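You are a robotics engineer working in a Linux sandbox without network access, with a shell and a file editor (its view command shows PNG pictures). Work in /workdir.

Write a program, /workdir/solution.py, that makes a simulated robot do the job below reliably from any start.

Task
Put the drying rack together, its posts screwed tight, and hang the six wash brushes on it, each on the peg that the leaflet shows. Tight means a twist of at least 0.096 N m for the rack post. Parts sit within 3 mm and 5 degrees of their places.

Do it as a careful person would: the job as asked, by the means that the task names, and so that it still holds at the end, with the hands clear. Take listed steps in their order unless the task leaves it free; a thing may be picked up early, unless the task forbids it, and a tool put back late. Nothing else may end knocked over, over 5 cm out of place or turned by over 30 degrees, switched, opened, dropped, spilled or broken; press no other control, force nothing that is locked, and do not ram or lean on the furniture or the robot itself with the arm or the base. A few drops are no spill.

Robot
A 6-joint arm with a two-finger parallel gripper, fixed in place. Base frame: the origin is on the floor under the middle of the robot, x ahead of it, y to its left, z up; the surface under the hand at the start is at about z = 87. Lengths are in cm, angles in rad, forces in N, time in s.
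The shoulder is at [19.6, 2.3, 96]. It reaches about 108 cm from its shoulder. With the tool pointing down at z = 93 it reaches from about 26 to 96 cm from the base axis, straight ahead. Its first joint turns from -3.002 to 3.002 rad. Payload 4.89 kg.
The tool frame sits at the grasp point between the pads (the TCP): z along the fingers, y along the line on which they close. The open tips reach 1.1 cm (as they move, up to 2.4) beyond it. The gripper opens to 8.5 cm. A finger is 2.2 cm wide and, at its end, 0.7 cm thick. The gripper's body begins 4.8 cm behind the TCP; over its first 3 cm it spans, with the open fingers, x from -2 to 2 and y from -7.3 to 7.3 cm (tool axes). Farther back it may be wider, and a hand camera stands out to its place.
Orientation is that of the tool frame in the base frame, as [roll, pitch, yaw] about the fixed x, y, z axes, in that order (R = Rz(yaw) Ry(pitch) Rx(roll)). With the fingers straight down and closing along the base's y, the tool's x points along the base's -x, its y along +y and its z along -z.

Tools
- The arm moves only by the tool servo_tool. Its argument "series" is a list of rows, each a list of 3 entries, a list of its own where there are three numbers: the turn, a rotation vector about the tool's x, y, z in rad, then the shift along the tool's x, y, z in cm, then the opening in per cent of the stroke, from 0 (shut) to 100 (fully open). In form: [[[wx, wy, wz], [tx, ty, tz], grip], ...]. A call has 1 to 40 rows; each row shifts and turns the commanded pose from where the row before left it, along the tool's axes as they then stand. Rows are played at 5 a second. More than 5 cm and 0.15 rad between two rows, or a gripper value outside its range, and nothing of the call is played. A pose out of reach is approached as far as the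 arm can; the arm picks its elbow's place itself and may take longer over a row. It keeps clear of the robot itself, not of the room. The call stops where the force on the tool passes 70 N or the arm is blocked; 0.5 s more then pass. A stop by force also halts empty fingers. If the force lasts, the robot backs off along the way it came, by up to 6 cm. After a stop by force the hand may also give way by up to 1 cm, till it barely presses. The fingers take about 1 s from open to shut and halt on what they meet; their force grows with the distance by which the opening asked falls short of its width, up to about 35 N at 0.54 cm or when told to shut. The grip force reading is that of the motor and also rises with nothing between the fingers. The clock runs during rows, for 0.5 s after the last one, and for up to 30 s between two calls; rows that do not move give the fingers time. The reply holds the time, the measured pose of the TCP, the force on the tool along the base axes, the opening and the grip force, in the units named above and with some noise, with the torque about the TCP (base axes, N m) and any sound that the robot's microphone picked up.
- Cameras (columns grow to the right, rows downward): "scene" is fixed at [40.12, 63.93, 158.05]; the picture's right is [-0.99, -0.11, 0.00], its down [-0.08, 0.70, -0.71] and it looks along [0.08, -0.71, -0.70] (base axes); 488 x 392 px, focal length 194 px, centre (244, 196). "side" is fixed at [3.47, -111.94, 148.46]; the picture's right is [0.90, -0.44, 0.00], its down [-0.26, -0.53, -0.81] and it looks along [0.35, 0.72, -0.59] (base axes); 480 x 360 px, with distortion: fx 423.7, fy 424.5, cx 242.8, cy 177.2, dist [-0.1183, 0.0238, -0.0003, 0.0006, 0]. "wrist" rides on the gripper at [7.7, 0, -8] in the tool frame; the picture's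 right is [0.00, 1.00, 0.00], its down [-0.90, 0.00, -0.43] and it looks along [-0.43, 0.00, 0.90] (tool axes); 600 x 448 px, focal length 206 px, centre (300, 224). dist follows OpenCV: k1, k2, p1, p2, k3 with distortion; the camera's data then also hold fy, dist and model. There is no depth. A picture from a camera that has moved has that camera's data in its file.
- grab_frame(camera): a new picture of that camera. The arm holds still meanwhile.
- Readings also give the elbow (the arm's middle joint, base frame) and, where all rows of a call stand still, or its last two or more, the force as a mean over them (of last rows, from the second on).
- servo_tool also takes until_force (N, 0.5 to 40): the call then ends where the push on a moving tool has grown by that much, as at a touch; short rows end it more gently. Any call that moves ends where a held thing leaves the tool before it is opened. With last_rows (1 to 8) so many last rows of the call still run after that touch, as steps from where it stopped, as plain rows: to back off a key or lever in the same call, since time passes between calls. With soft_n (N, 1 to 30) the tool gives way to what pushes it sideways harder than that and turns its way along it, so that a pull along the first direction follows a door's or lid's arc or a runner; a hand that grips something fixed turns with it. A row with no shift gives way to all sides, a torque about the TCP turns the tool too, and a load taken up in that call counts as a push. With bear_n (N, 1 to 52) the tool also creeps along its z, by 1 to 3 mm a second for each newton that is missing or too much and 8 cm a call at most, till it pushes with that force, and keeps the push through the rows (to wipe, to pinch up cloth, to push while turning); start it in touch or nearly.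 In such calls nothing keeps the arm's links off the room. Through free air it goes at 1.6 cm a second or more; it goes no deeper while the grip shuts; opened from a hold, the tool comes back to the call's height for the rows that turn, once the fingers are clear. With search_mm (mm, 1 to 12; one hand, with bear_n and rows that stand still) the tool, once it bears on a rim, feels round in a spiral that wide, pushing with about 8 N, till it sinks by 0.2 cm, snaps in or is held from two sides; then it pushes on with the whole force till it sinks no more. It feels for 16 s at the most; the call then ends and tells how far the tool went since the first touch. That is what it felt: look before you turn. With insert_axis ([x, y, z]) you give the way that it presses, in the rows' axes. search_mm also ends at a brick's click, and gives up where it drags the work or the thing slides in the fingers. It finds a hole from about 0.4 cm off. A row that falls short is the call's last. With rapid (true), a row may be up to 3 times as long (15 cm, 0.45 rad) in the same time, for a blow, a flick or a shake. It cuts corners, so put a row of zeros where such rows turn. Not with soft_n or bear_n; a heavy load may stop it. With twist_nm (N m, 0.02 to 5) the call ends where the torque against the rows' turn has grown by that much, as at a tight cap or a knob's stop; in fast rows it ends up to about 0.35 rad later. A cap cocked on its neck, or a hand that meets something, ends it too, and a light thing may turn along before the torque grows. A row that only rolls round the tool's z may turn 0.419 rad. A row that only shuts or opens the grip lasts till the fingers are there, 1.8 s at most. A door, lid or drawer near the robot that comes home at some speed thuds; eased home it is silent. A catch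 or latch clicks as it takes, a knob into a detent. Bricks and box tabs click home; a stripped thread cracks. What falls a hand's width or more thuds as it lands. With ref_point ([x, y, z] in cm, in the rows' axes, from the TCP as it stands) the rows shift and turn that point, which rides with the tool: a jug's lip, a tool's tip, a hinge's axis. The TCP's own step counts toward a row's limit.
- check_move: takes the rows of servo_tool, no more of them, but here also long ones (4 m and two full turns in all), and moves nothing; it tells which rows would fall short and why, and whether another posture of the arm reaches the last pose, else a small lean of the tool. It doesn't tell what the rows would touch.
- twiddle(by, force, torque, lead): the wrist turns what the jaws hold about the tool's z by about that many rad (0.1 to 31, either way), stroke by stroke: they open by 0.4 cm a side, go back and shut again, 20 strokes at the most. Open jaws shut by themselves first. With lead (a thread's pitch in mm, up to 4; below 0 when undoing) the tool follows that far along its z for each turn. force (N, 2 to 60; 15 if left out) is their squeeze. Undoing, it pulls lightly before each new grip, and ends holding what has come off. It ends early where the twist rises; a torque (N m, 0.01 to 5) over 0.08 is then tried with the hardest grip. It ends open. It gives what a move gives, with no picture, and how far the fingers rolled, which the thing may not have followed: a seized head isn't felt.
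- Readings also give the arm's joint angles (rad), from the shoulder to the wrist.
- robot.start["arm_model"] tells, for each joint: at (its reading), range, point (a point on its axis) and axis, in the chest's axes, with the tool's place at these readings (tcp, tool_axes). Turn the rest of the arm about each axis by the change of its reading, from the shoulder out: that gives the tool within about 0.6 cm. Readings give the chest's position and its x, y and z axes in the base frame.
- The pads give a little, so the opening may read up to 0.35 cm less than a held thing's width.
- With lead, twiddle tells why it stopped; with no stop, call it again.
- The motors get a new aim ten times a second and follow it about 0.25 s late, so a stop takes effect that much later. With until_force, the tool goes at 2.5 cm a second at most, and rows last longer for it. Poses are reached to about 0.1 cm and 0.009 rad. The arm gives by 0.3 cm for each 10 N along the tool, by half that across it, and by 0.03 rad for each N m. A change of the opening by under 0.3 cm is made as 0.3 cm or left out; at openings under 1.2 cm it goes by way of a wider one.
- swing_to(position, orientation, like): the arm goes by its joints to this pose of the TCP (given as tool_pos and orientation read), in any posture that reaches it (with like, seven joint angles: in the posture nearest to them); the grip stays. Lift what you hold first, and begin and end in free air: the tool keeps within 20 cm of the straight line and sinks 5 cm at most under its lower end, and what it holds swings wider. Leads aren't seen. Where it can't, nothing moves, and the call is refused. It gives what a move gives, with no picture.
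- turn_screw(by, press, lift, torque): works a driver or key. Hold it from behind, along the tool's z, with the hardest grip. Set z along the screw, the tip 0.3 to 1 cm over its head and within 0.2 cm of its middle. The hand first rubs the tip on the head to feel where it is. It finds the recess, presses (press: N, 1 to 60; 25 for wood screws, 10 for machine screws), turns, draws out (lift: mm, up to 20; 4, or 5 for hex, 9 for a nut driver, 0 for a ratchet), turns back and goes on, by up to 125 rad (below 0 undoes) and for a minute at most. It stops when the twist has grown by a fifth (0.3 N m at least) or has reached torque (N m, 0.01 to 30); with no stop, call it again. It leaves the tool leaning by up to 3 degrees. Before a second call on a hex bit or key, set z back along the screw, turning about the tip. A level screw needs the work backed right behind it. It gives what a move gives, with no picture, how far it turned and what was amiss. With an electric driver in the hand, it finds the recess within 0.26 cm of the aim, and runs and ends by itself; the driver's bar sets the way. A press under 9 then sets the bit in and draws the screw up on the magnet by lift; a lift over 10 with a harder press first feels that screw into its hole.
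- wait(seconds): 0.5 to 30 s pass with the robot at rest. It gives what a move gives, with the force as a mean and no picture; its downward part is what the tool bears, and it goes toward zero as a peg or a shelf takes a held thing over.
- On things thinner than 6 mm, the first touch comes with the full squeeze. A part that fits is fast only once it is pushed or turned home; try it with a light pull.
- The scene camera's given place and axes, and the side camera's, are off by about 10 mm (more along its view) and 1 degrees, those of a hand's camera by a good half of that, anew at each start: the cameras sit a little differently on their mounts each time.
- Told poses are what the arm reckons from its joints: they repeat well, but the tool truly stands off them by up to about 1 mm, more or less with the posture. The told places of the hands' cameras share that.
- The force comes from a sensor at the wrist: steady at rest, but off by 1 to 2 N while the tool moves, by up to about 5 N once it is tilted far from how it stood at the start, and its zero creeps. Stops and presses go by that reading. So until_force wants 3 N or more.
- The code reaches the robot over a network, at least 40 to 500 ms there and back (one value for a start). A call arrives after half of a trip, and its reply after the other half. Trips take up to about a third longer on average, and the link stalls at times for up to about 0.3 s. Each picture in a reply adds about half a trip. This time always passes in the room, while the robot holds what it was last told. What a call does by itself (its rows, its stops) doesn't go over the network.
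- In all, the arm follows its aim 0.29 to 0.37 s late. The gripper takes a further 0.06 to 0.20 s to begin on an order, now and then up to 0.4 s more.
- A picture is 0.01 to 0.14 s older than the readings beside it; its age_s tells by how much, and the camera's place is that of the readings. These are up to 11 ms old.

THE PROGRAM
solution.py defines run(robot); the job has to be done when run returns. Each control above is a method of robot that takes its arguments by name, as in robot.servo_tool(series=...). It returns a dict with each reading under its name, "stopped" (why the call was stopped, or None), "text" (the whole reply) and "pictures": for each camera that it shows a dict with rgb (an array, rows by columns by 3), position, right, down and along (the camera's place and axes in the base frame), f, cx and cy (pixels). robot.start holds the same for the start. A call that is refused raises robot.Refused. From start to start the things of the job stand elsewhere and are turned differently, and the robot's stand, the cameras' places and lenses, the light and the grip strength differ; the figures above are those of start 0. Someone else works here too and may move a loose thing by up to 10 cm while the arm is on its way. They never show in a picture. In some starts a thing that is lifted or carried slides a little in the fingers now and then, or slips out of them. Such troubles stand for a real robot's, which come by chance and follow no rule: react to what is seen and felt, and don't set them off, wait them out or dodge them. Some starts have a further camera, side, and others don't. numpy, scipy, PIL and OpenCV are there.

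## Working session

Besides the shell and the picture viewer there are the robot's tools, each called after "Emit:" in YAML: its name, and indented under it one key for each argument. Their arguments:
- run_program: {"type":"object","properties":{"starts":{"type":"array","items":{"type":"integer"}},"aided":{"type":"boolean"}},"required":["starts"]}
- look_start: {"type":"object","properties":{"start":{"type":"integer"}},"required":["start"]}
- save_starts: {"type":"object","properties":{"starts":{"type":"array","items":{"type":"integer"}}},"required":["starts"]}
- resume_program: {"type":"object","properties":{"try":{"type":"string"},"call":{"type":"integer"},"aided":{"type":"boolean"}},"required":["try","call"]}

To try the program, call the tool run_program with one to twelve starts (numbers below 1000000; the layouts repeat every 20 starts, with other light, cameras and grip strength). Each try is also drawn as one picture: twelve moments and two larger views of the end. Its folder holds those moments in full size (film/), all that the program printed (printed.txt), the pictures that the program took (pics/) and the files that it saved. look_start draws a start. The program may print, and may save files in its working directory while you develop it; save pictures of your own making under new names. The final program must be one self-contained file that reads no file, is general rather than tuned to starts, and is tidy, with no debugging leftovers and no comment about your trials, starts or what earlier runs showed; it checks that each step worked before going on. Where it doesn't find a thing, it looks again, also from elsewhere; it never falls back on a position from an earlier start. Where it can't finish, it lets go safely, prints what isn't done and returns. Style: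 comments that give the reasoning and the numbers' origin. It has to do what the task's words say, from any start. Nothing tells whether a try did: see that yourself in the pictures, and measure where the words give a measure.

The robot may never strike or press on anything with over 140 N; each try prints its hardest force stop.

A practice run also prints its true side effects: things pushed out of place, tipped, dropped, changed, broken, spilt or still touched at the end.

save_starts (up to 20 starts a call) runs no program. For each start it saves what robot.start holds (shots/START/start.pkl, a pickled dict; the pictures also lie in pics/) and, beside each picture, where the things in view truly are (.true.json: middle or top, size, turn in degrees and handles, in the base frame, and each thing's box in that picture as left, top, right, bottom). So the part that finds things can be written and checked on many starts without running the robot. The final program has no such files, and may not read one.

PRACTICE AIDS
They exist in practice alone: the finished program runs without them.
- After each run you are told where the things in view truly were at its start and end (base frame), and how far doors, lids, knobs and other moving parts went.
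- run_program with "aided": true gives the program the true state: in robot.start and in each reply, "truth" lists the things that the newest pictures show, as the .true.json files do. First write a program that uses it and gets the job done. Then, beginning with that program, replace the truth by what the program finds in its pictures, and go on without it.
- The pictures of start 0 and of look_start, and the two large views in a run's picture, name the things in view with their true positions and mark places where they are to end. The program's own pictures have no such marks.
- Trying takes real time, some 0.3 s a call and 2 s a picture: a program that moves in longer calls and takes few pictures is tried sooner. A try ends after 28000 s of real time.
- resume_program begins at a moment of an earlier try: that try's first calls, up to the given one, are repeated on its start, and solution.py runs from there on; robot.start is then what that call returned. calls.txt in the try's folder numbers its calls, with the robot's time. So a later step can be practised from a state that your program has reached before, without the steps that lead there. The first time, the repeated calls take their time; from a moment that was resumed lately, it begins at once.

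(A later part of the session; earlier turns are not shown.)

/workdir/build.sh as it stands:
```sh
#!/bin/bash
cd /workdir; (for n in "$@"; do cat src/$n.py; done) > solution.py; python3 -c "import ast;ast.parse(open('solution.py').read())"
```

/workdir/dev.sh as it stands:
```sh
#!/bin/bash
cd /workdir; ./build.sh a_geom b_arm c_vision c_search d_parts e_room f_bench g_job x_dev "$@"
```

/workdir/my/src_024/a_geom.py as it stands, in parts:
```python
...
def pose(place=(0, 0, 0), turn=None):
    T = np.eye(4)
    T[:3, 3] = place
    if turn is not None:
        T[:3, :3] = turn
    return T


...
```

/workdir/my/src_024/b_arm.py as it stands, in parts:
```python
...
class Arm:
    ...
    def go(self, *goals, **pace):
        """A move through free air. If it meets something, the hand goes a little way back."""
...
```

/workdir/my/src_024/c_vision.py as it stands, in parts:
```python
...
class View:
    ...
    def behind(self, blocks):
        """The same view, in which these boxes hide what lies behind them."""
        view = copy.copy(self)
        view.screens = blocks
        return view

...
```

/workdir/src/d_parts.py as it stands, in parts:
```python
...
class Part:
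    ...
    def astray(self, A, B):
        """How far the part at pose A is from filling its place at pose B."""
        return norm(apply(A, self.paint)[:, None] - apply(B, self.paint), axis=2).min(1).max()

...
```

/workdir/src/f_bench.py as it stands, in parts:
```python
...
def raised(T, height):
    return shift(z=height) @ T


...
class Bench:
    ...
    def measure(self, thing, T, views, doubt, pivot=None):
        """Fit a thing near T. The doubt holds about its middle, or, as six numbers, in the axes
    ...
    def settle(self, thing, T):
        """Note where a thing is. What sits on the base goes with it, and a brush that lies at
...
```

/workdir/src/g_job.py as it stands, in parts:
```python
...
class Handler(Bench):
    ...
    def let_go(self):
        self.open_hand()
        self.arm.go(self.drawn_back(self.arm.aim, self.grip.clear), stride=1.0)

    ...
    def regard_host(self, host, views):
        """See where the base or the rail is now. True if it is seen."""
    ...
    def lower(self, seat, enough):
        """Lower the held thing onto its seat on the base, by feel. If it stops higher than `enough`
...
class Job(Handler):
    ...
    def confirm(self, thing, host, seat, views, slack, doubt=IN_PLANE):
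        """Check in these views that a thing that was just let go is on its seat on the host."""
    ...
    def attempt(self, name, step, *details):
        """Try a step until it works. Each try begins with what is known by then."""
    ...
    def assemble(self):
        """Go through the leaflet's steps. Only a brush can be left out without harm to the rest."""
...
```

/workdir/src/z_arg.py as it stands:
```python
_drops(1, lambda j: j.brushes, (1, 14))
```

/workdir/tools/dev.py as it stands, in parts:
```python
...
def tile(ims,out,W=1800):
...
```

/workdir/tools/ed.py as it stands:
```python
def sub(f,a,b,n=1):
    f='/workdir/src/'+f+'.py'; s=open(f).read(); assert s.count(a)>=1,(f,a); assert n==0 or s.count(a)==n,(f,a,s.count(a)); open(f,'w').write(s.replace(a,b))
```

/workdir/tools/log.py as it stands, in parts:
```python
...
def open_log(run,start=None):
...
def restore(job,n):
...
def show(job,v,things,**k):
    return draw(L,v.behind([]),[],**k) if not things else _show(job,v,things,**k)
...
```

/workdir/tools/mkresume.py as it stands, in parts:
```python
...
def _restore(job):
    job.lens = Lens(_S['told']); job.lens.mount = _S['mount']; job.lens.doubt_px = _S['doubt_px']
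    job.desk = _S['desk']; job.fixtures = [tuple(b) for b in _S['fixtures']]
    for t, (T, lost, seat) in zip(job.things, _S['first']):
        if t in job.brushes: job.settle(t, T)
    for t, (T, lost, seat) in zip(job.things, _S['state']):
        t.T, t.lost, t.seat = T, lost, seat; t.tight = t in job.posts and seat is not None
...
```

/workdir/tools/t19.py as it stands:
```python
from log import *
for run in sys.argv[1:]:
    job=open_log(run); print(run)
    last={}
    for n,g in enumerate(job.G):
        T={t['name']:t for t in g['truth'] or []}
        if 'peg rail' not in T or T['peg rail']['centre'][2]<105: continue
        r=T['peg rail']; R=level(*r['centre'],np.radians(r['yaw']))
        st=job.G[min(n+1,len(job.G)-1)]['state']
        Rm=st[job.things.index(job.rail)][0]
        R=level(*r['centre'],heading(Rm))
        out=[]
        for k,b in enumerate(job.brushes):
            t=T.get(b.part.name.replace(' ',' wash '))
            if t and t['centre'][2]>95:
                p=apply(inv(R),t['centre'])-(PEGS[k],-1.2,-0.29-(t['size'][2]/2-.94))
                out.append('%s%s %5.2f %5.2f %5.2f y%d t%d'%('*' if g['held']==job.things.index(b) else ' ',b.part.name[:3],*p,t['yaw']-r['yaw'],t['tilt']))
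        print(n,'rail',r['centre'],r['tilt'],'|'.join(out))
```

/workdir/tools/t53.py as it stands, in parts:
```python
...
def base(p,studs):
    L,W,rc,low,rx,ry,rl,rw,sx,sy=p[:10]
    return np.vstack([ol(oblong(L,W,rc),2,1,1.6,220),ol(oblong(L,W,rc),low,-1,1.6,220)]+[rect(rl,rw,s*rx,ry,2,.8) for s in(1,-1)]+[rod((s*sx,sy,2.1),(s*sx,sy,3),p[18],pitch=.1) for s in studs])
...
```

```bash
cd /workdir/tools && python3 - <<'EOF'
from ed import sub
sub('g_job', """        self.lower(seat, 0.3)
        self.let_go()
        self.confirm(rail""", """        self.lower(seat, 0.3)
        # The holes' play lets the brushes tip the rail by up to 5 degrees, unless it already bears
        # on the pins from behind. So draw it forward by that play, 0.13 cm, before letting go.
        here, forward = self.arm.T, pose(-0.15 * self.base.T[:3, 1])
        self.arm.go(raised(here, 0.25), forward @ raised(here, 0.25), forward @ raised(here, 0.03), stride=0.1)
        self.let_go()
        self.confirm(rail""")
sub('g_job', "found.T)[3], 0, 0.05)", "found.T)[3], 0, 0.08)")
EOF
cd ..; sed -n 219,260p runs/024_start300/printed.txt | grep -v fit | cut -c1-150
cat > src/y12.py <<'EOF'
def _work(self):
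    _restore(self)
    for _ in range(2):
        self.assemble(); self.attempt("inspect", self.inspect)
        if all(t.seat is not None for t in self.things if t not in (self.base, self.holder)): break
    print('missing', [t.part.name for t in self.things if t.seat is None])
Job.work = _work
EOF
python3 tools/mkresume.py 024_start300 102 && ./dev.sh z_res y12
```

```text
== rail #102 cpu 37
    #103 servo t413 2  [43.75, -51.89, 113.83] F [0.0, 1.5, 0.9] w 4.0  
    #104 servo t416 12  [29.23, -60.65, 94.69] F [0.2, 0.0, 0.2] w 4.0  
    #105 view 28
    #106 servo t418 3  [29.3, -60.86, 93.7] F [-0.1, 0.1, 0.6] w 4.0  
    #107 servo t420 9 {'until_force': 6.0} [29.3, -60.82, 89.67] F [-0.1, 0.6, 1.0] w 4.0  
    #108 servo t422 2  [29.3, -60.81, 89.68] F [-0.3, 0.5, 0.8] w 2.39  
    #109 servo t423 4  [29.28, -60.77, 91.66] F [-0.5, 0.5, -1.0] w 2.39  
    #110 servo t425 4  [35.39, -61.96, 92.2] F [-0.4, 0.1, -0.5] w 2.39  
    #111 servo t427 9  [44.89, -61.76, 111.29] F [-0.5, 0.7, -1.1] w 2.39  
    #112 view 29
    #113 servo t429 3  [48.86, -61.81, 111.16] F [0.3, 0.2, -0.4] w 2.39  
    #114 view 30
    #115 servo t431 2  [48.92, -61.78, 111.19] F [0.0, 0.5, -0.6] w 2.39  
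      offset [-0.02  -0.003  2.797]
      offset [-0.02  -0.003  2.797]
      offset [-0.02  -0.003  2.797]
    #116 servo t435 18 {'until_force': 9.0} [48.92, -61.85, 108.48] F [-0.2, 0.6, 0.7] w 2.39 stopped in row 18: the force on the tool changed by as m
      offset [ 0.055 -0.004  0.087]
    #117 servo t437 2  [48.92, -61.85, 108.48] F [0.1, 0.7, 0.7] w 4.03  
    #118 servo t439 6  [48.91, -61.79, 113.48] F [-0.4, 0.4, -0.3] w 4.03  
    #119 view 31
== red brush #119 cpu 39
```

Emit:
resume_program:
  try: "024_start300"
  call: 102
  aided: true

```text
start 300: the program ran to its end; ended at 637 s after 125 calls; force stops 0; side effects: none; picture: runs/029_start300/film.png
truly, at the start (base frame, cm): drying rack base middle [46.4, -61.9, 88.6], turned -89.0 degrees; drip dish middle [36.7, -56.6, 87.8], turned -89.0 degrees; drip dish middle [36.4, -69.5, 87.8], turned -88.0 degrees; peg rail middle [27.7, -60.9, 87.8], turned -86.0 degrees; red wash brush middle [30.3, -35.8, 88.5], turned -87.0 degrees; yellow wash brush middle [29.9, -23.5, 88.5], turned -87.0 degrees; green wash brush middle [31.1, -44.0, 88.5], turned -87.0 degrees; blue wash brush middle [30.5, -27.6, 88.5], turned -87.0 degrees; white wash brush middle [31.3, -39.8, 88.5], turned -87.0 degrees; black wash brush middle [31.1, -31.6, 88.5], turned -87.0 degrees; rack post middle [47.8, -29.8, 97.6], turned -86.0 degrees; rack post middle [48.2, -36.2, 97.6], turned -86.0 degrees; brush rest middle [31.4, -33.7, 87.6], turned -87.0 degrees; post holder middle [48.0, -33.0, 88.1], turned -86.0 degrees; lid middle [62.0, -29.0, 103.7], turned -180.0 degrees; drying rack leaflet middle [64.0, -57.5, 100.3], turned -90.0 degrees
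truly, at the end (base frame, cm): drying rack base middle [46.4, -61.9, 88.6], turned -89.0 degrees; drip dish middle [44.7, -56.1, 89.1], turned -89.0 degrees; drip dish middle [44.9, -67.7, 89.1], turned -89.0 degrees; peg rail middle [47.4, -61.9, 106.6], turned -89.0 degrees; red wash brush middle [46.1, -52.5, 99.6], turned -90.0 degrees; yellow wash brush middle [46.2, -56.2, 99.8], turned -89.0 degrees; green wash brush middle [46.3, -60.1, 100.0], turned -90.0 degrees; blue wash brush middle [46.3, -63.8, 100.2], turned -89.0 degrees; white wash brush middle [46.4, -67.6, 100.4], turned -88.0 degrees; black wash brush middle [46.1, -71.4, 100.6], turned -88.0 degrees; rack post middle [48.8, -54.3, 98.4], turned 95.0 degrees; rack post middle [49.1, -69.4, 98.4], turned 101.0 degrees; drying rack leaflet middle [64.0, -57.5, 100.3], turned -90.0 degrees; dropper middle [40.0, -83.0, 87.7], turned -160.0 degrees; brush rest middle [31.4, -33.7, 87.6], turned -87.0 degrees; post holder middle [48.0, -33.0, 88.1], turned -86.0 degrees
truly, parts that move: art cupboard drawer slides from 0 (shut) to 445 (open) mm: 0 at the start, 0 to 0 on the way, 0 at the end
 -0.009 -0.009 -0.03 ] mid [ 46.18  -56.073  99.924]
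      fit green brush v[28, 29] s0.55 l0.69 n470 step [-0.039  0.041 -0.26  -0.032  0.002  0.009] mid [ 46.296 -59.966 100.008]
      fit blue brush v[28, 29] s0.52 l0.71 n438 step [-0.064 -0.043 -0.324  0.013 -0.002 -0.006] mid [ 46.397 -63.746 100.233]
      fit white brush v[28, 29] s0.63 l0.84 n436 step [ 0.025 -0.009 -0.337  0.036 -0.005 -0.001] mid [ 46.399 -67.536 100.509]
      fit black brush v[28, 29] s0.57 l0.62 n436 step [ 0.205 -0.047 -0.081  0.018  0.033 -0.01 ] mid [ 46.074 -71.334 100.903]
missing ['base', 'holder']
                                                                                                                                                                                                                                                                                                                                                                                                                                                                                                                                                                                                                                                                                                                                                                                                                                                                                                                                                                                                                                                                                                                                                                                                                                                                                                                                                                                                                                                                                                                                                                                                                                                                                                                                                                                                                                                                                                                                      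                                      

cpu 17
```

```bash
cd /workdir/tools && python3 t19.py 029_start300 | grep -v '\*' | cut -c1-230; awk '/^== rail/,/^== red/' ../runs/029_start300/printed.txt | tail -14 | cut -c1-150
```

```text
029_start300
1 rail [43.3, -61.7, 109.5] 0 
2 rail [47.3, -61.8, 109.3] 1 
3 rail [47.3, -61.9, 106.6] 0 
4 rail [47.3, -61.9, 106.6] 0 
7 rail [47.3, -61.9, 106.6] 0  red -0.13 -0.11  0.00 y0 t1
8 rail [47.3, -61.9, 106.6] 0  red -0.13 -0.11  0.00 y0 t1
11 rail [47.3, -61.9, 106.6] 1  red -0.02 -0.03 -0.10 y0 t1| yel -0.02  0.00  0.00 y0 t1
12 rail [47.3, -61.9, 106.6] 1  red -0.02 -0.03 -0.10 y0 t1| yel -0.02  0.00  0.00 y0 t1
15 rail [47.3, -61.9, 106.6] 1  red -0.02  0.09 -0.10 y0 t1| yel -0.02  0.01  0.00 y0 t2| gre  0.08  0.04 -0.10 y0 t1
16 rail [47.3, -61.9, 106.6] 1  red -0.02  0.09 -0.10 y0 t1| yel -0.02  0.01  0.00 y0 t2| gre  0.08  0.04 -0.10 y0 t1
19 rail [47.3, -61.9, 106.6] 1  red -0.02  0.07 -0.10 y0 t1| yel -0.02  0.00  0.00 y0 t2| gre  0.08  0.03 -0.10 y0 t1| blu -0.02  0.07 -0.10 y0 t1
20 rail [47.3, -61.9, 106.6] 1  red -0.02  0.07 -0.10 y0 t1| yel -0.02  0.00  0.00 y0 t2| gre  0.08  0.03 -0.10 y0 t1| blu -0.02  0.07 -0.10 y0 t1
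23 rail [47.3, -61.9, 106.6] 1  red -0.02  0.06 -0.10 y0 t1| yel -0.02 -0.00  0.00 y0 t2| gre  0.08  0.03 -0.10 y0 t1| blu -0.02  0.07 -0.10 y0 t1| whi -0.12  0.11 -0.10 y0 t1
24 rail [47.3, -61.9, 106.6] 1  red -0.02  0.06 -0.10 y0 t1| yel -0.02 -0.00  0.00 y0 t2| gre  0.08  0.03 -0.10 y0 t1| blu -0.02  0.07 -0.10 y0 t1| whi -0.12  0.11 -0.10 y0 t1
27 rail [47.4, -61.9, 106.6] 2  red  0.08  0.05 -0.10 y-1 t2| yel -0.02  0.09 -0.10 y0 t2| gre  0.08  0.13 -0.10 y-1 t2| blu -0.02  0.07 -0.10 y0 t2| whi -0.02  0.11 -0.10 y1 t2| bla -0.02 -0.25 -0.10 y1 t2
28 rail [47.4, -61.9, 106.6] 2  red  0.08  0.05 -0.10 y-1 t2| yel -0.02  0.09 -0.10 y0 t2| gre  0.08  0.13 -0.10 y-1 t2| blu -0.02  0.07 -0.10 y0 t2| whi -0.02  0.11 -0.10 y1 t2| bla -0.02 -0.25 -0.10 y1 t2
29 rail [47.4, -61.9, 106.6] 2  red  0.08  0.05 -0.10 y-1 t2| yel -0.02  0.09 -0.10 y0 t2| gre  0.08  0.13 -0.10 y-1 t2| blu -0.02  0.07 -0.10 y0 t2| whi -0.02  0.11 -0.10 y1 t2| bla -0.02 -0.25 -0.10 y1 t2
      offset [-0.062 -0.002  2.763]
    #15 servo t434 2  [48.96, -61.92, 111.19] F [-0.5, 0.8, -0.4] w 2.39  
      offset [0.059 0.046 2.823]
    #16 servo t438 18 {'until_force': 9.0} [48.92, -61.91, 108.46] F [-0.4, 0.8, -0.2] w 2.39 stopped in row 18: the force on the tool changed by as m
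      offset [0.054 0.003 0.093]
    #17 servo t440 9  [48.86, -61.92, 108.58] F [3.0, 1.0, 0.4] w 2.39  
    #18 servo t442 2  [48.81, -61.91, 108.48] F [0.1, -0.2, 0.0] w 4.03  
    #19 servo t444 7  [48.74, -61.88, 113.46] F [-0.4, 0.5, 0.0] w 4.03  
    #20 view 3
      fit base v[3] s0.23 l0.26 n523 step [-0.03   0.014  0.    -0.     0.    -0.001] mid [ 46.51  -61.83   88.629]
      fit base v[3] s0.24 l0.26 n523 step [-0.022  0.016  0.    -0.     0.    -0.001] mid [ 46.513 -61.838  88.629]
      fit base v[3] s0.18 l0.04 n496 step [-0.095  0.915  0.    -0.    -0.     0.001] mid [ 47.411 -61.75   88.629]
      fit rail v[3] s0.50 l0.76 n390 step [ 0.043  0.002  0.     0.    -0.    -0.001] mid [ 47.35  -61.888 106.629]
== red brush #20 cpu 3
```

```bash
cd /workdir/tools && awk '/^== rail/,/^== red/' ../runs/024_start300/printed.txt | tail -7 | cut -c1-150;  awk '/^== red/,/^== yellow/' ../runs/029_start300/printed.txt | grep "fit" | cut -c1-150; awk '/^== black/,/^missing/' ../runs/029_start300/printed.txt | tail -32 | cut -c1-150; cat > t65.py <<'EOF'
from log import *
job=open_log('029_start300'); ims=[]
for n in (3,28,29):
    v=restore(job,n)
    ims.append(show(job,v,[job.base,job.rail]+[b for b in job.brushes if b.seat is not None],k=2,crop=n>3))
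tile(ims,'/workdir/my/s.png',1500)
EOF
python3 t65.py
```

```text
    #118 servo t439 6  [48.91, -61.79, 113.48] F [-0.4, 0.4, -0.3] w 4.03  
    #119 view 31
      fit base v[31] s0.24 l0.26 n552 step [-0.046 -0.013 -0.    -0.     0.    -0.001] mid [ 46.488 -61.82   88.629]
      fit base v[31] s0.23 l0.26 n537 step [-0.096 -0.017 -0.     0.    -0.     0.   ] mid [ 46.484 -61.769  88.629]
      fit base v[31] s0.18 l0.04 n606 step [-0.065  0.634  0.    -0.     0.    -0.008] mid [ 47.135 -61.79   88.629]
      fit rail v[31] s0.50 l0.75 n388 step [ 0.075  0.028  0.     0.    -0.    -0.006] mid [ 47.381 -61.916 106.629]
== red brush #119 cpu 39
      fit red brush v[4] s0.61 l0.94 n307 step [-0.03  -0.082 -0.    -0.     0.     0.004] mid [ 30.285 -35.763  88.579]
      fit red brush v[5] s0.55 l0.48 n131 step [-0.069  0.061  0.04   0.003  0.001  0.007] mid [ 42.285 -52.451  99.949]
      fit red brush v[5] s0.56 l0.48 n132 step [-0.245  0.06  -0.176  0.003  0.018  0.004] mid [ 42.386 -52.434  99.775]
      fit red brush v[5] s0.60 l0.46 n128 step [-0.268  0.057 -0.2   -0.003  0.095  0.01 ] mid [ 41.902 -52.481  99.781]
      fit red brush v[5] s0.59 l0.47 n127 step [-0.314  0.06  -0.247 -0.004  0.098  0.009] mid [ 41.928 -52.471  99.736]
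      fit base v[5] s0.68 l0.93 n887 step [-0.034 -0.205 -0.001 -0.002  0.003  0.005] mid [ 46.294 -61.835  88.628]
      fit rail v[5] s0.68 l0.86 n534 step [ 0.018 -0.016  0.003  0.005 -0.    -0.002] mid [ 47.158 -61.886 106.622]
      fit red brush v[6] s0.58 l0.48 n130 step [ 0.008  0.     0.01   0.002 -0.002  0.002] mid [ 43.235 -52.493 100.099]
      fit red brush v[6] s0.56 l0.48 n130 step [ 0.111 -0.027  0.124  0.007 -0.008  0.004] mid [ 43.161 -52.537 100.201]
      fit red brush v[6] s0.59 l0.47 n129 step [-0.023  0.005 -0.025  0.006  0.     0.01 ] mid [ 43.259 -52.538 100.068]
      fit red brush v[6] s0.60 l0.47 n130 step [-0.041  0.003 -0.045  0.006  0.001  0.012] mid [ 43.273 -52.553 100.049]
      fit base v[6] s0.67 l0.93 n828 step [ 0.004 -0.16   0.003 -0.003  0.003  0.003] mid [ 46.342 -61.872  88.632]
      fit rail v[6] s0.69 l0.86 n489 step [ 0.013 -0.043  0.01   0.003 -0.001 -0.   ] mid [ 47.193 -61.926 106.632]
      fit base v[7] s0.61 l0.74 n1057 step [-0.007 -0.139 -0.018 -0.002  0.003  0.002] mid [ 46.361 -61.861  88.611]
      fit rail v[7] s0.64 l0.82 n589 step [ 0.005 -0.024  0.005 -0.003 -0.    -0.   ] mid [ 47.212 -61.908 106.615]
      fit red brush v[7] s0.64 l0.79 n272 step [ 0.024 -0.022  0.081  0.007 -0.003 -0.012] mid [ 45.732 -52.358  99.736]
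      offset [ 0.025 -2.495 -0.038]
      offset [ 0.025 -2.495 -0.038]
      offset [ 0.025 -2.495 -0.038]
    #117 servo t622 14 {'until_force': 3.0} [44.22, -71.4, 102.97] F [0.8, 1.6, 0.9] w 1.4  
      offset [-0.018 -0.045 -0.09 ]
    #118 servo t623 4  [44.22, -71.38, 102.77] F [0.8, 1.5, 0.9] w 1.4  
    #119 servo t625 2  [44.22, -71.38, 102.77] F [0.6, 1.7, 1.0] w 2.68  
    #120 servo t627 6  [39.46, -71.44, 104.32] F [1.1, 2.2, 1.1] w 2.68  
    #121 view 27
      fit base v[27] s0.56 l0.67 n791 step [ 0.047 -0.206  0.077  0.001  0.    -0.001] mid [ 46.29  -61.911  88.706]
      fit rail v[27] s0.63 l0.73 n484 step [-0.007  0.034  0.005  0.015  0.    -0.   ] mid [ 47.12  -61.892 106.675]
      fit black brush v[27] s0.53 l0.88 n201 step [ 0.     0.008 -0.17  -0.025  0.024 -0.005] mid [ 46.282 -71.37  100.703]
== inspect #121 cpu 14
    #122 servo t634 31  [39.72, -65.04, 114.9] F [1.0, 1.1, -0.2] w 2.68  
    #123 view 28
    #124 servo t637 9  [39.76, -58.5, 114.95] F [-0.7, 1.8, 0.7] w 2.68  
    #125 view 29
      fit base v[28, 29] s0.50 l0.79 n1861 step [-0.067 -0.055  0.    -0.     0.    -0.001] mid [ 46.441 -61.794  88.629]
      fit base v[28, 29] s0.46 l0.76 n1701 step [-0.064  0.08   0.    -0.     0.    -0.006] mid [ 46.576 -61.795  88.629]
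      fit base v[28, 29] s0.52 l0.79 n1748 step [-0.042 -0.006  0.    -0.     0.     0.004] mid [ 46.49  -61.818  88.629]
      fit post v[28, 29] s0.66 l0.15 n174 step [-0.072  0.004  0.127 -0.004  0.003  0.   ] mid [ 48.753 -54.11   98.555]
      fit post v[28, 29] s0.76 l0.88 n288 step [ 0.053  0.187 -0.059  0.013  0.003  0.   ] mid [ 49.035 -69.43   98.369]
      fit dish v[28, 29] s0.65 l0.87 n543 step [-0.37  -0.028 -0.029 -0.016  0.003  0.   ] mid [ 44.624 -55.657  89.15 ]
      fit dish v[28, 29] s0.66 l0.94 n547 step [ 0.092  0.096  0.015  0.048  0.01  -0.001] mid [ 44.895 -67.721  89.192]
      fit rail v[28, 29] s0.63 l0.68 n824 step [0.052 0.048 0.081 0.003 0.001 0.   ] mid [ 47.305 -61.832 106.682]
      fit red brush v[28, 29] s0.50 l0.80 n544 step [ 0.065 -0.019 -0.005 -0.034 -0.026  0.009] mid [ 45.926 -52.425  99.779]
      fit yellow brush v[28, 29] s0.58 l0.87 n515 step [ 0.032 -0.12  -0.246 -0.009 -0.009 -0.03 ] mid [ 46.18  -56.073  99.924]
      fit green brush v[28, 29] s0.55 l0.69 n470 step [-0.039  0.041 -0.26  -0.032  0.002  0.009] mid [ 46.296 -59.966 100.008]
      fit blue brush v[28, 29] s0.52 l0.71 n438 step [-0.064 -0.043 -0.324  0.013 -0.002 -0.006] mid [ 46.397 -63.746 100.233]
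      fit white brush v[28, 29] s0.63 l0.84 n436 step [ 0.025 -0.009 -0.337  0.036 -0.005 -0.001] mid [ 46.399 -67.536 100.509]
      fit black brush v[28, 29] s0.57 l0.62 n436 step [ 0.205 -0.047 -0.081  0.018  0.033 -0.01 ] mid [ 46.074 -71.334 100.903]
missing ['base', 'holder']
```

View /workdir/my/s.png

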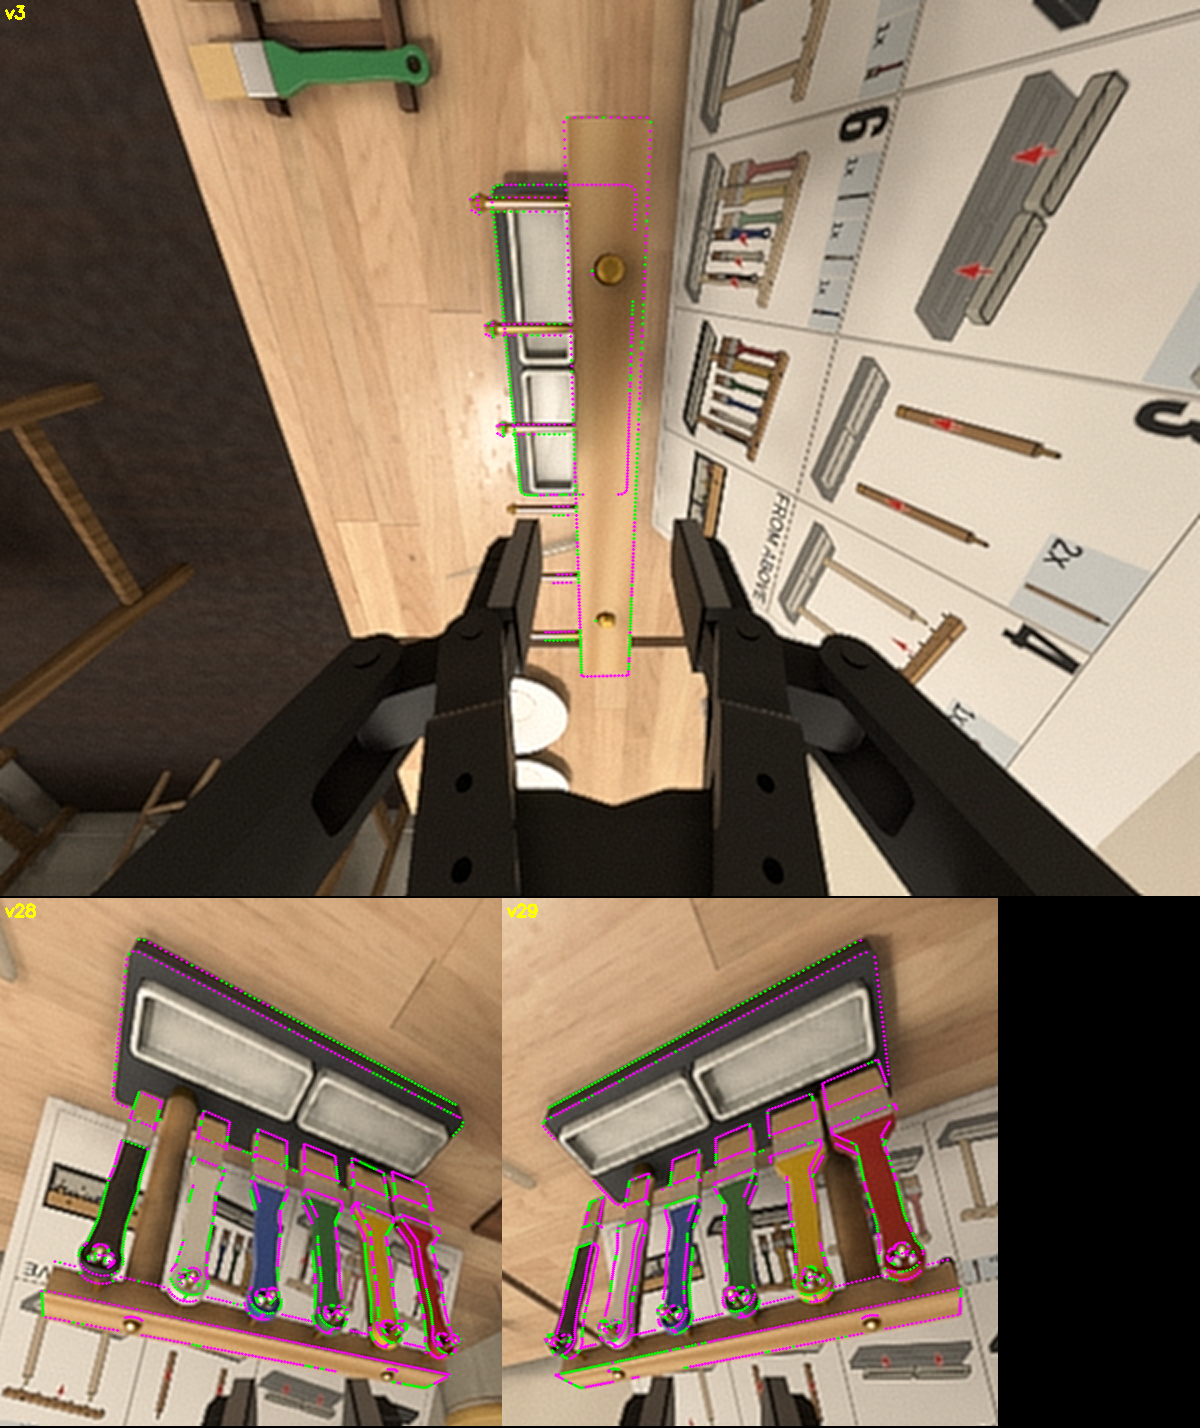

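```bash
cd /workdir/tools && python3 - <<'EOF'
from ed import sub
sub('g_job', """        self.regard_host(host, views)
        found = self.measure(thing, host.T @ seat, views, doubt)
        if found.good:
            self.settle(thing, found.T)
        if not self.seated""", """        self.settle(thing, host.T @ seat)  # there it would hide some of the host
        self.regard_host(host, views)
        found = self.measure(thing, host.T @ seat, views, doubt)
        thing.T, thing.lost = found.T, not found.good
        if not self.seated""")
sub('g_job', """                found = self.measure(thing, thing.T, views, (0.3, 0.2, 0.03, 0.03))
                if found.count > 60 and (found.score < 0.45 or thing.part.astray(found.T, thing.T) > 0.8):
                    thing.seat, thing.lost = None, True""", """                fits = [self.measure(thing, thing.T, [view], (0.3, 0.2, 0.03, 0.03)) for view in views]
                there = [found.good and thing.part.astray(found.T, thing.T) < 0.8 for found in fits if found.count > 60]
                if there and not any(there):
                    thing.seat, thing.lost = None, True""")
EOF
cd ..; grep -n "^== red\|^== left dish\|^== rail" runs/024_start30[2-7]/printed.txt | cut -c1-80
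echo "_drops(2, lambda j: j.brushes, (2, 9))" > src/z_arg.py
c=$(grep "^== red" runs/024_start302/printed.txt | sed 's/.*#\([0-9]*\).*/\1/'); echo $c; python3 tools/mkresume.py 024_start302 $c && ./dev.sh z_res y10 z_arg
```

```text
runs/024_start302/printed.txt:57:== left dish #30 cpu 32
runs/024_start302/printed.txt:226:== rail #112 cpu 41
runs/024_start302/printed.txt:268:== red brush #130 cpu 43
runs/024_start303/printed.txt:58:== left dish #31 cpu 32
runs/024_start303/printed.txt:229:== rail #115 cpu 40
runs/024_start303/printed.txt:272:== red brush #134 cpu 42
runs/024_start304/printed.txt:57:== left dish #30 cpu 31
runs/024_start304/printed.txt:213:== rail #103 cpu 36
runs/024_start304/printed.txt:254:== red brush #120 cpu 38
runs/024_start305/printed.txt:198:== left dish #92 cpu 55
runs/024_start305/printed.txt:391:== rail #176 cpu 62
runs/024_start305/printed.txt:434:== red brush #195 cpu 64
runs/024_start306/printed.txt:57:== left dish #30 cpu 31
runs/024_start306/printed.txt:209:== rail #99 cpu 36
runs/024_start306/printed.txt:250:== red brush #116 cpu 38
runs/024_start307/printed.txt:57:== left dish #30 cpu 31
runs/024_start307/printed.txt:233:== rail #117 cpu 40
runs/024_start307/printed.txt:275:== red brush #135 cpu 42
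130
```

Emit:
resume_program:
  try: "024_start302"
  call: 130
  aided: true

```text
start 302: the program ran to its end; ended at 1764 s after 576 calls; force stops 0; side effects: none; picture: runs/030_start302/film.png
truly, at the start (base frame, cm): drying rack base middle [54.7, -66.8, 88.6], turned -96.0 degrees; drip dish middle [43.3, -60.8, 87.8], turned -103.0 degrees; drip dish middle [44.8, -73.7, 87.8], turned -92.0 degrees; peg rail middle [32.8, -66.8, 87.8], turned -89.0 degrees; red wash brush middle [36.2, -38.0, 88.5], turned -102.0 degrees; yellow wash brush middle [39.0, -26.0, 88.5], turned -102.0 degrees; green wash brush middle [35.0, -46.2, 88.5], turned -102.0 degrees; blue wash brush middle [38.5, -30.1, 88.5], turned -102.0 degrees; white wash brush middle [36.2, -42.2, 88.5], turned -102.0 degrees; black wash brush middle [38.1, -34.2, 88.5], turned -102.0 degrees; rack post middle [55.0, -39.7, 97.6], turned -117.0 degrees; rack post middle [52.2, -45.4, 97.6], turned -117.0 degrees; brush rest middle [37.8, -36.3, 87.6], turned -102.0 degrees
truly, at the end (base frame, cm): drying rack base middle [47.5, -63.0, 88.6], turned -96.0 degrees; drip dish middle [46.3, -57.1, 89.1], turned -96.0 degrees; drip dish middle [45.2, -68.5, 89.1], turned -96.0 degrees; peg rail middle [48.4, -63.0, 106.6], turned -96.0 degrees; red wash brush middle [48.4, -53.5, 99.6], turned 85.0 degrees; yellow wash brush middle [48.0, -57.2, 99.8], turned -94.0 degrees; green wash brush middle [47.5, -61.1, 100.0], turned -97.0 degrees; blue wash brush middle [47.3, -64.8, 100.2], turned -98.0 degrees; white wash brush middle [46.8, -68.7, 100.4], turned -96.0 degrees; black wash brush middle [38.7, -65.1, 87.8], turned 84.0 degrees; rack post middle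 [50.7, -55.7, 98.4], turned 61.0 degrees; rack post middle [49.2, -70.8, 98.4], turned 63.0 degrees; post holder middle [53.6, -42.5, 88.1], turned -116.0 degrees; brush rest middle [37.8, -36.3, 87.6], turned -102.0 degrees; drying rack leaflet middle [72.3, -66.5, 100.3], turned -90.0 degrees; lid middle [67.0, -34.0, 103.7], turned -180.0 degrees
truly, parts that move: art cupboard drawer slides from 0 (shut) to 445 (open) mm: 0 at the start, 0 to 0 on the way, 0 at the end
5]
#170 white brush: TEST DROP row 4 at [-22.4 -20.4  12.8]
  found white brush [-22.1 -20.8   1.6] [0.   0.   1.39]
#204 black brush: TEST DROP row 7 at [-31.2 -17.9   8.5]
  found black brush [-28.7 -15.9   2. ] [ 1.59 -0.07  1.53]
#226 black brush: the black brush has to be taken another way
  found black brush [ -0.1 -16.4   0.9] [ 1.57 -0.    3.14]
#245 black brush: the black brush has to be taken another way
  found black brush [ -0.  -16.5   0.8] [ 1.57 -0.   -3.13]
#264 black brush: the black brush has to be taken another way
  found black brush [ -0.  -16.4   0.9] [ 1.57 -0.    3.13]
#283 black brush: the black brush has to be taken another way
  found black brush [ -0.  -16.5   0.8] [ 1.57 -0.    3.14]
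#302 black brush: the black brush has to be taken another way
  found black brush [ -0.2 -16.1   0.8] [ 1.53 -0.06 -3.12]
#321 black brush: the black brush has to be taken another way
  found black brush [ -0.  -16.3   0.9] [ 1.57 -0.    3.13]
#340 black brush: the black brush has to be taken another way
  found black brush [ -0.1 -16.4   0.8] [ 1.53 -0.05 -3.13]
#359 black brush: the black brush has to be taken another way
  found black brush [  0.1 -16.4   0.7] [ 1.54 -0.03  3.13]
#378 black brush: the black brush has to be taken another way
  found black brush [ -0.2 -16.3   0.8] [ 1.54 -0.01  3.13]
#401 black brush: the black brush has to be taken another way
  found black brush [ -0.1 -16.3   0.9] [ 1.57 -0.   -3.14]
#420 black brush: the black brush has to be taken another way
  found black brush [ -0.  -16.4   0.9] [ 1.57 -0.   -3.14]
#439 black brush: the black brush has to be taken another way
  found black brush [ -0.1 -16.5   0.9] [ 1.57 -0.    3.14]
#458 black brush: the black brush has to be taken another way
  found black brush [ -0.1 -16.4   0.9] [ 1.57 -0.   -3.13]
#477 black brush: the black brush has to be taken another way
  found black brush [ -0.  -16.2   0.8] [ 1.54 -0.04 -3.13]
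#496 black brush: the black brush has to be taken another way
  found black brush [ -0.  -16.5   0.9] [ 1.57 -0.    3.13]
#515 black brush: the black brush has to be taken another way
  found black brush [ -0.1 -16.3   0.8] [ 1.57 -0.    3.14]
#534 black brush: the black brush has to be taken another way
  found black brush [ -0.1 -16.2   0.9] [ 1.52 -0.04 -3.12]
#553 black brush: the black brush has to be taken another way
  found black brush [  0.  -16.2   0.9] [ 1.54 -0.03  3.13]
#572 black brush: the black brush has to be taken another way
cpu 154
```

```bash
cd /workdir && grep -n "TEST\|found\|another" runs/030_start302/printed.txt | tail -62 | head -18 | cut -c1-120; awk '/#217 /,/#247 /' runs/030_start302/printed.txt | grep -v "fit [hw]" | cut -c1-150; cat > tools/t66.py <<'EOF'
from log import *
job=open_log('030_start302')
for n,g in enumerate(job.G):
    if 215<g['call']<270:
        print(n,g['call'],[t for t in g['truth'] if 'black' in t['name']])
EOF
cd tools; python3 t66.py
```

```text
832:black brush: the black brush has to be taken another way
871:black brush: the black brush has to be taken another way
906:black brush: the black brush has to be taken another way
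945:black brush: the black brush has to be taken another way
976:black brush: the black brush has to be taken another way
1027:black brush: the black brush has to be taken another way
1066:black brush: the black brush has to be taken another way
1105:black brush: the black brush has to be taken another way
1136:black brush: the black brush has to be taken another way
1175:black brush: the black brush has to be taken another way
1207:#9 red brush: TEST DROP row 7 at [-19.8 -15.3  10.4]
1208:  found red brush [-23.8 -11.9   1.6] [0.   0.   1.12]
1209:#42 yellow brush: TEST DROP row 3 at [-29.6 -17.4   7.9]
1210:  found yellow brush [-33.7 -18.3   2.3] [ 0.   -0.    1.14]
1211:#75 green brush: TEST DROP row 2 at [-14.2 -18.2   6.2]
1212:  found green brush [-17.  -20.1   1.6] [ 0.  -0.   1.4]
1213:#96 green brush: the green brush has to be taken another way
1214:  found green brush [ -0.1 -17.    0.4] [-0.    0.   -3.13]
    #217 view 60
      fit black brush v[60] s0.73 l0.71 n169 step [-0.031  0.002 -0.01  -0.    -0.001  0.   ] mid [ 41.734 -36.527  89.002]
    #218 servo t983 2  [41.7, -36.5, 95.11] F [0.0, 0.5, 0.9] w 1.88  
    #219 servo t986 9 {'until_force': 6.0} [41.65, -36.49, 91.12] F [0.3, 0.0, 0.6] w 1.88  
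    #220 servo t987 2  [41.65, -36.48, 91.13] F [0.3, 0.0, 0.6] w 0.67  
    #221 servo t989 4  [41.65, -36.47, 93.12] F [-0.7, 0.3, -0.6] w 0.67  
    #222 servo t994 17  [36.55, -64.81, 92.93] F [-0.5, 4.1, -0.3] w 0.67  
    #223 servo t997 16 {'until_force': 4.0} [36.56, -64.78, 89.58] F [-0.7, 4.1, -0.2] w 0.73 stopped in row 13: the force on the tool changed by as m
    #224 servo t998 2  [36.57, -64.78, 90.02] F [-0.5, 3.5, -0.2] w 0.73  
    #225 servo t1000 2  [36.57, -64.78, 90.02] F [-0.6, 3.6, -0.2] w 1.96  
    #226 servo t1002 6  [33.42, -64.1, 93.83] F [-0.9, 3.9, -0.1] w 1.93  
black brush: the black brush has to be taken another way
    #227 servo t1006 14  [36.22, -64.61, 112.54] F [-0.8, 1.2, -0.3] w 1.93  
    #228 view 61
    #229 servo t1010 15  [38.29, -63.18, 112.43] F [-0.6, -0.1, 0.0] w 1.93  
    #230 view 62
      fit black brush v[61, 62] s0.53 l0.64 n568 step [ 0.185  0.121  0.502  0.07  -0.015  0.022] mid [ 38.28  -64.823  88.655]
      fit black brush v[61, 62] s0.52 l0.64 n567 step [-0.041  0.44   0.632  0.096 -0.047  0.111] mid [ 38.305 -65.014  88.478]
      spot black brush cpu 2.7 [[ 38.3 -66.1  88.2] s0.54 l0.68 n432] [[ 43.8 -57.9  88.9] s0.37 l0.80 n193] [[ 38.8 -58.8  88.2] s0.43 l0.40 n335]
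    #231 servo t1017 15  [38.52, -60.7, 102.14] F [-0.1, 2.1, 0.6] w 1.93  
    #232 view 63
    #233 servo t1021 15  [37.5, -57.69, 101.73] F [-0.3, 0.2, -0.2] w 1.93  
    #234 view 64
      fit black brush v[61, 62, 63, 64] s0.55 l0.68 n871 step [-0.066 -0.389 -0.12   0.023  0.014 -0.044] mid [ 38.951 -60.469  87.933]
      fit black brush v[63, 64] s0.59 l0.69 n437 step [-0.041 -0.072 -0.008 -0.01   0.002 -0.011] mid [ 38.951 -60.427  87.926]
      fit black brush v[61, 62, 63, 64] s0.47 l0.69 n1027 step [ 0.133  0.417  0.175  0.095 -0.013  0.056] mid [ 38.305 -64.687  88.795]
      fit black brush v[63, 64] s0.45 l0.72 n456 step [ 0.191 -0.022 -0.019 -0.046  0.017 -0.043] mid [ 38.274 -64.506  89.039]
      fit black brush v[61, 62, 63, 64] s0.34 l0.00 n288 step [ 0.215  0.355  0.183  0.118 -0.107  0.073] mid [ 43.168 -63.207  88.649]
      fit black brush v[63, 64] s0.36 l0.00 n210 step [ 0.01   0.012  0.086  0.002 -0.02  -0.001] mid [ 43.147 -63.193  88.626]
      fit black brush v[61, 62, 63, 64] s0.47 l0.71 n833 step [-0.009 -0.318 -0.184 -0.085 -0.007 -0.045] mid [ 39.145 -60.545  88.134]
      fit black brush v[63, 64] s0.42 l0.72 n403 step [-0.073 -0.283  0.001  0.003  0.002 -0.01 ] mid [ 39.237 -60.477  87.926]
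      fit black brush v[61, 62, 63, 64] s0.74 l0.67 n836 step [-0.167 -0.886  0.142  0.066  0.004 -0.   ] mid [ 38.52  -64.99   87.786]
      fit black brush v[63, 64] s0.77 l0.72 n427 step [-0.009 -0.006 -0.001  0.002  0.001  0.001] mid [ 38.521 -64.999  87.773]
      fit black brush v[61, 62, 63, 64] s0.50 l0.00 n54 step [-0.54  -0.864 -1.356 -0.134  0.028 -0.027] mid [ 43.127 -64.047  87.728]
      fit black brush v[63, 64] s0.53 l0.00 n66 step [ 0.01  -0.051  0.02  -0.026 -0.025 -0.008] mid [ 43.096 -64.04   87.608]
      fit black brush v[63, 64] s0.75 l0.72 n429 step [ 0.003  0.108 -0.009 -0.    -0.006  0.   ] mid [ 38.48  -64.992  87.881]
      fit black brush v[61, 62] s0.70 l0.62 n406 step [ 0.017 -0.     0.037 -0.     0.001 -0.   ] mid [ 38.523 -64.979  87.881]
    #235 servo t1025 6  [38.5, -65.03, 94.53] F [-0.5, 0.4, -0.2] w 1.93  
    #236 view 65
      fit black brush v[65] s0.73 l0.40 n167 step [-0.021  0.    -0.004 -0.     0.004  0.   ] mid [ 38.494 -65.015  87.881]
    #237 servo t1027 3  [38.51, -65.12, 93.54] F [-0.1, 0.6, 0.9] w 1.93  
    #238 servo t1030 10 {'until_force': 6.0} [38.48, -65.09, 89.57] F [-0.5, 0.4, 1.2] w 1.93  
    #239 servo t1031 2  [38.48, -65.09, 89.58] F [-0.4, 0.4, 1.3] w 0.67  
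    #240 servo t1033 4  [38.51, -65.09, 91.59] F [0.5, 0.3, -0.1] w 0.67  
    #241 servo t1036 7  [36.77, -65.01, 93.09] F [-0.6, 3.2, -0.8] w 0.67  
    #242 servo t1039 17 {'until_force': 4.0} [36.71, -65.09, 89.43] F [-0.6, 3.8, 0.5] w 0.67 stopped in row 15: the force on the tool changed by as m
    #243 servo t1040 2  [36.73, -65.09, 89.81] F [-0.7, 3.3, 0.1] w 0.67  
    #244 servo t1042 2  [36.73, -65.1, 89.81] F [-0.8, 3.2, 0.2] w 1.93  
    #245 servo t1044 7  [33.65, -64.82, 93.68] F [-0.3, 3.6, -0.6] w 1.93  
black brush: the black brush has to be taken another way
    #246 servo t1048 14  [35.99, -64.68, 112.49] F [-0.6, 1.0, -0.3] w 1.93  
    #247 view 66
60 217 [{'name': 'black wash brush', 'centre': [41.8, -36.6, 88.9], 'size': [1.8, 0.7, 13.1], 'yaw': -8.0, 'tilt': 86, 'foot_top_z': [87.5, 90.2]}]
61 228 [{'name': 'black wash brush', 'centre': [38.5, -65.0, 87.8], 'size': [1.8, 0.7, 13.1], 'yaw': 84.0, 'tilt': 89, 'foot_top_z': [86.8, 88.8]}]
62 230 [{'name': 'black wash brush', 'centre': [38.5, -65.0, 87.8], 'size': [1.8, 0.7, 13.1], 'yaw': 84.0, 'tilt': 89, 'foot_top_z': [86.8, 88.8]}]
63 232 [{'name': 'black wash brush', 'centre': [38.5, -65.0, 87.8], 'size': [1.8, 0.7, 13.1], 'yaw': 84.0, 'tilt': 89, 'foot_top_z': [86.8, 88.8]}]
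64 234 [{'name': 'black wash brush', 'centre': [38.5, -65.0, 87.8], 'size': [1.8, 0.7, 13.1], 'yaw': 84.0, 'tilt': 89, 'foot_top_z': [86.8, 88.8]}]
65 236 [{'name': 'black wash brush', 'centre': [38.5, -65.0, 87.8], 'size': [1.8, 0.7, 13.1], 'yaw': 84.0, 'tilt': 89, 'foot_top_z': [86.8, 88.8]}]
66 247 [{'name': 'black wash brush', 'centre': [38.3, -65.1, 87.8], 'size': [1.8, 0.7, 13.1], 'yaw': 85.0, 'tilt': 89, 'foot_top_z': [86.8, 88.8]}]
67 249 [{'name': 'black wash brush', 'centre': [38.3, -65.1, 87.8], 'size': [1.8, 0.7, 13.1], 'yaw': 85.0, 'tilt': 89, 'foot_top_z': [86.8, 88.8]}]
68 251 [{'name': 'black wash brush', 'centre': [38.3, -65.1, 87.8], 'size': [1.8, 0.7, 13.1], 'yaw': 85.0, 'tilt': 89, 'foot_top_z': [86.8, 88.8]}]
69 253 [{'name': 'black wash brush', 'centre': [38.3, -65.1, 87.8], 'size': [1.8, 0.7, 13.1], 'yaw': 85.0, 'tilt': 89, 'foot_top_z': [86.8, 88.8]}]
70 255 [{'name': 'black wash brush', 'centre': [38.3, -65.1, 87.8], 'size': [1.8, 0.7, 13.1], 'yaw': 85.0, 'tilt': 89, 'foot_top_z': [86.8, 88.8]}]
71 266 [{'name': 'black wash brush', 'centre': [38.5, -65.1, 87.8], 'size': [1.8, 0.7, 13.1], 'yaw': 84.0, 'tilt': 89, 'foot_top_z': [86.8, 88.8]}]
72 268 [{'name': 'black wash brush', 'centre': [38.5, -65.1, 87.8], 'size': [1.8, 0.7, 13.1], 'yaw': 84.0, 'tilt': 89, 'foot_top_z': [86.8, 88.8]}]
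```

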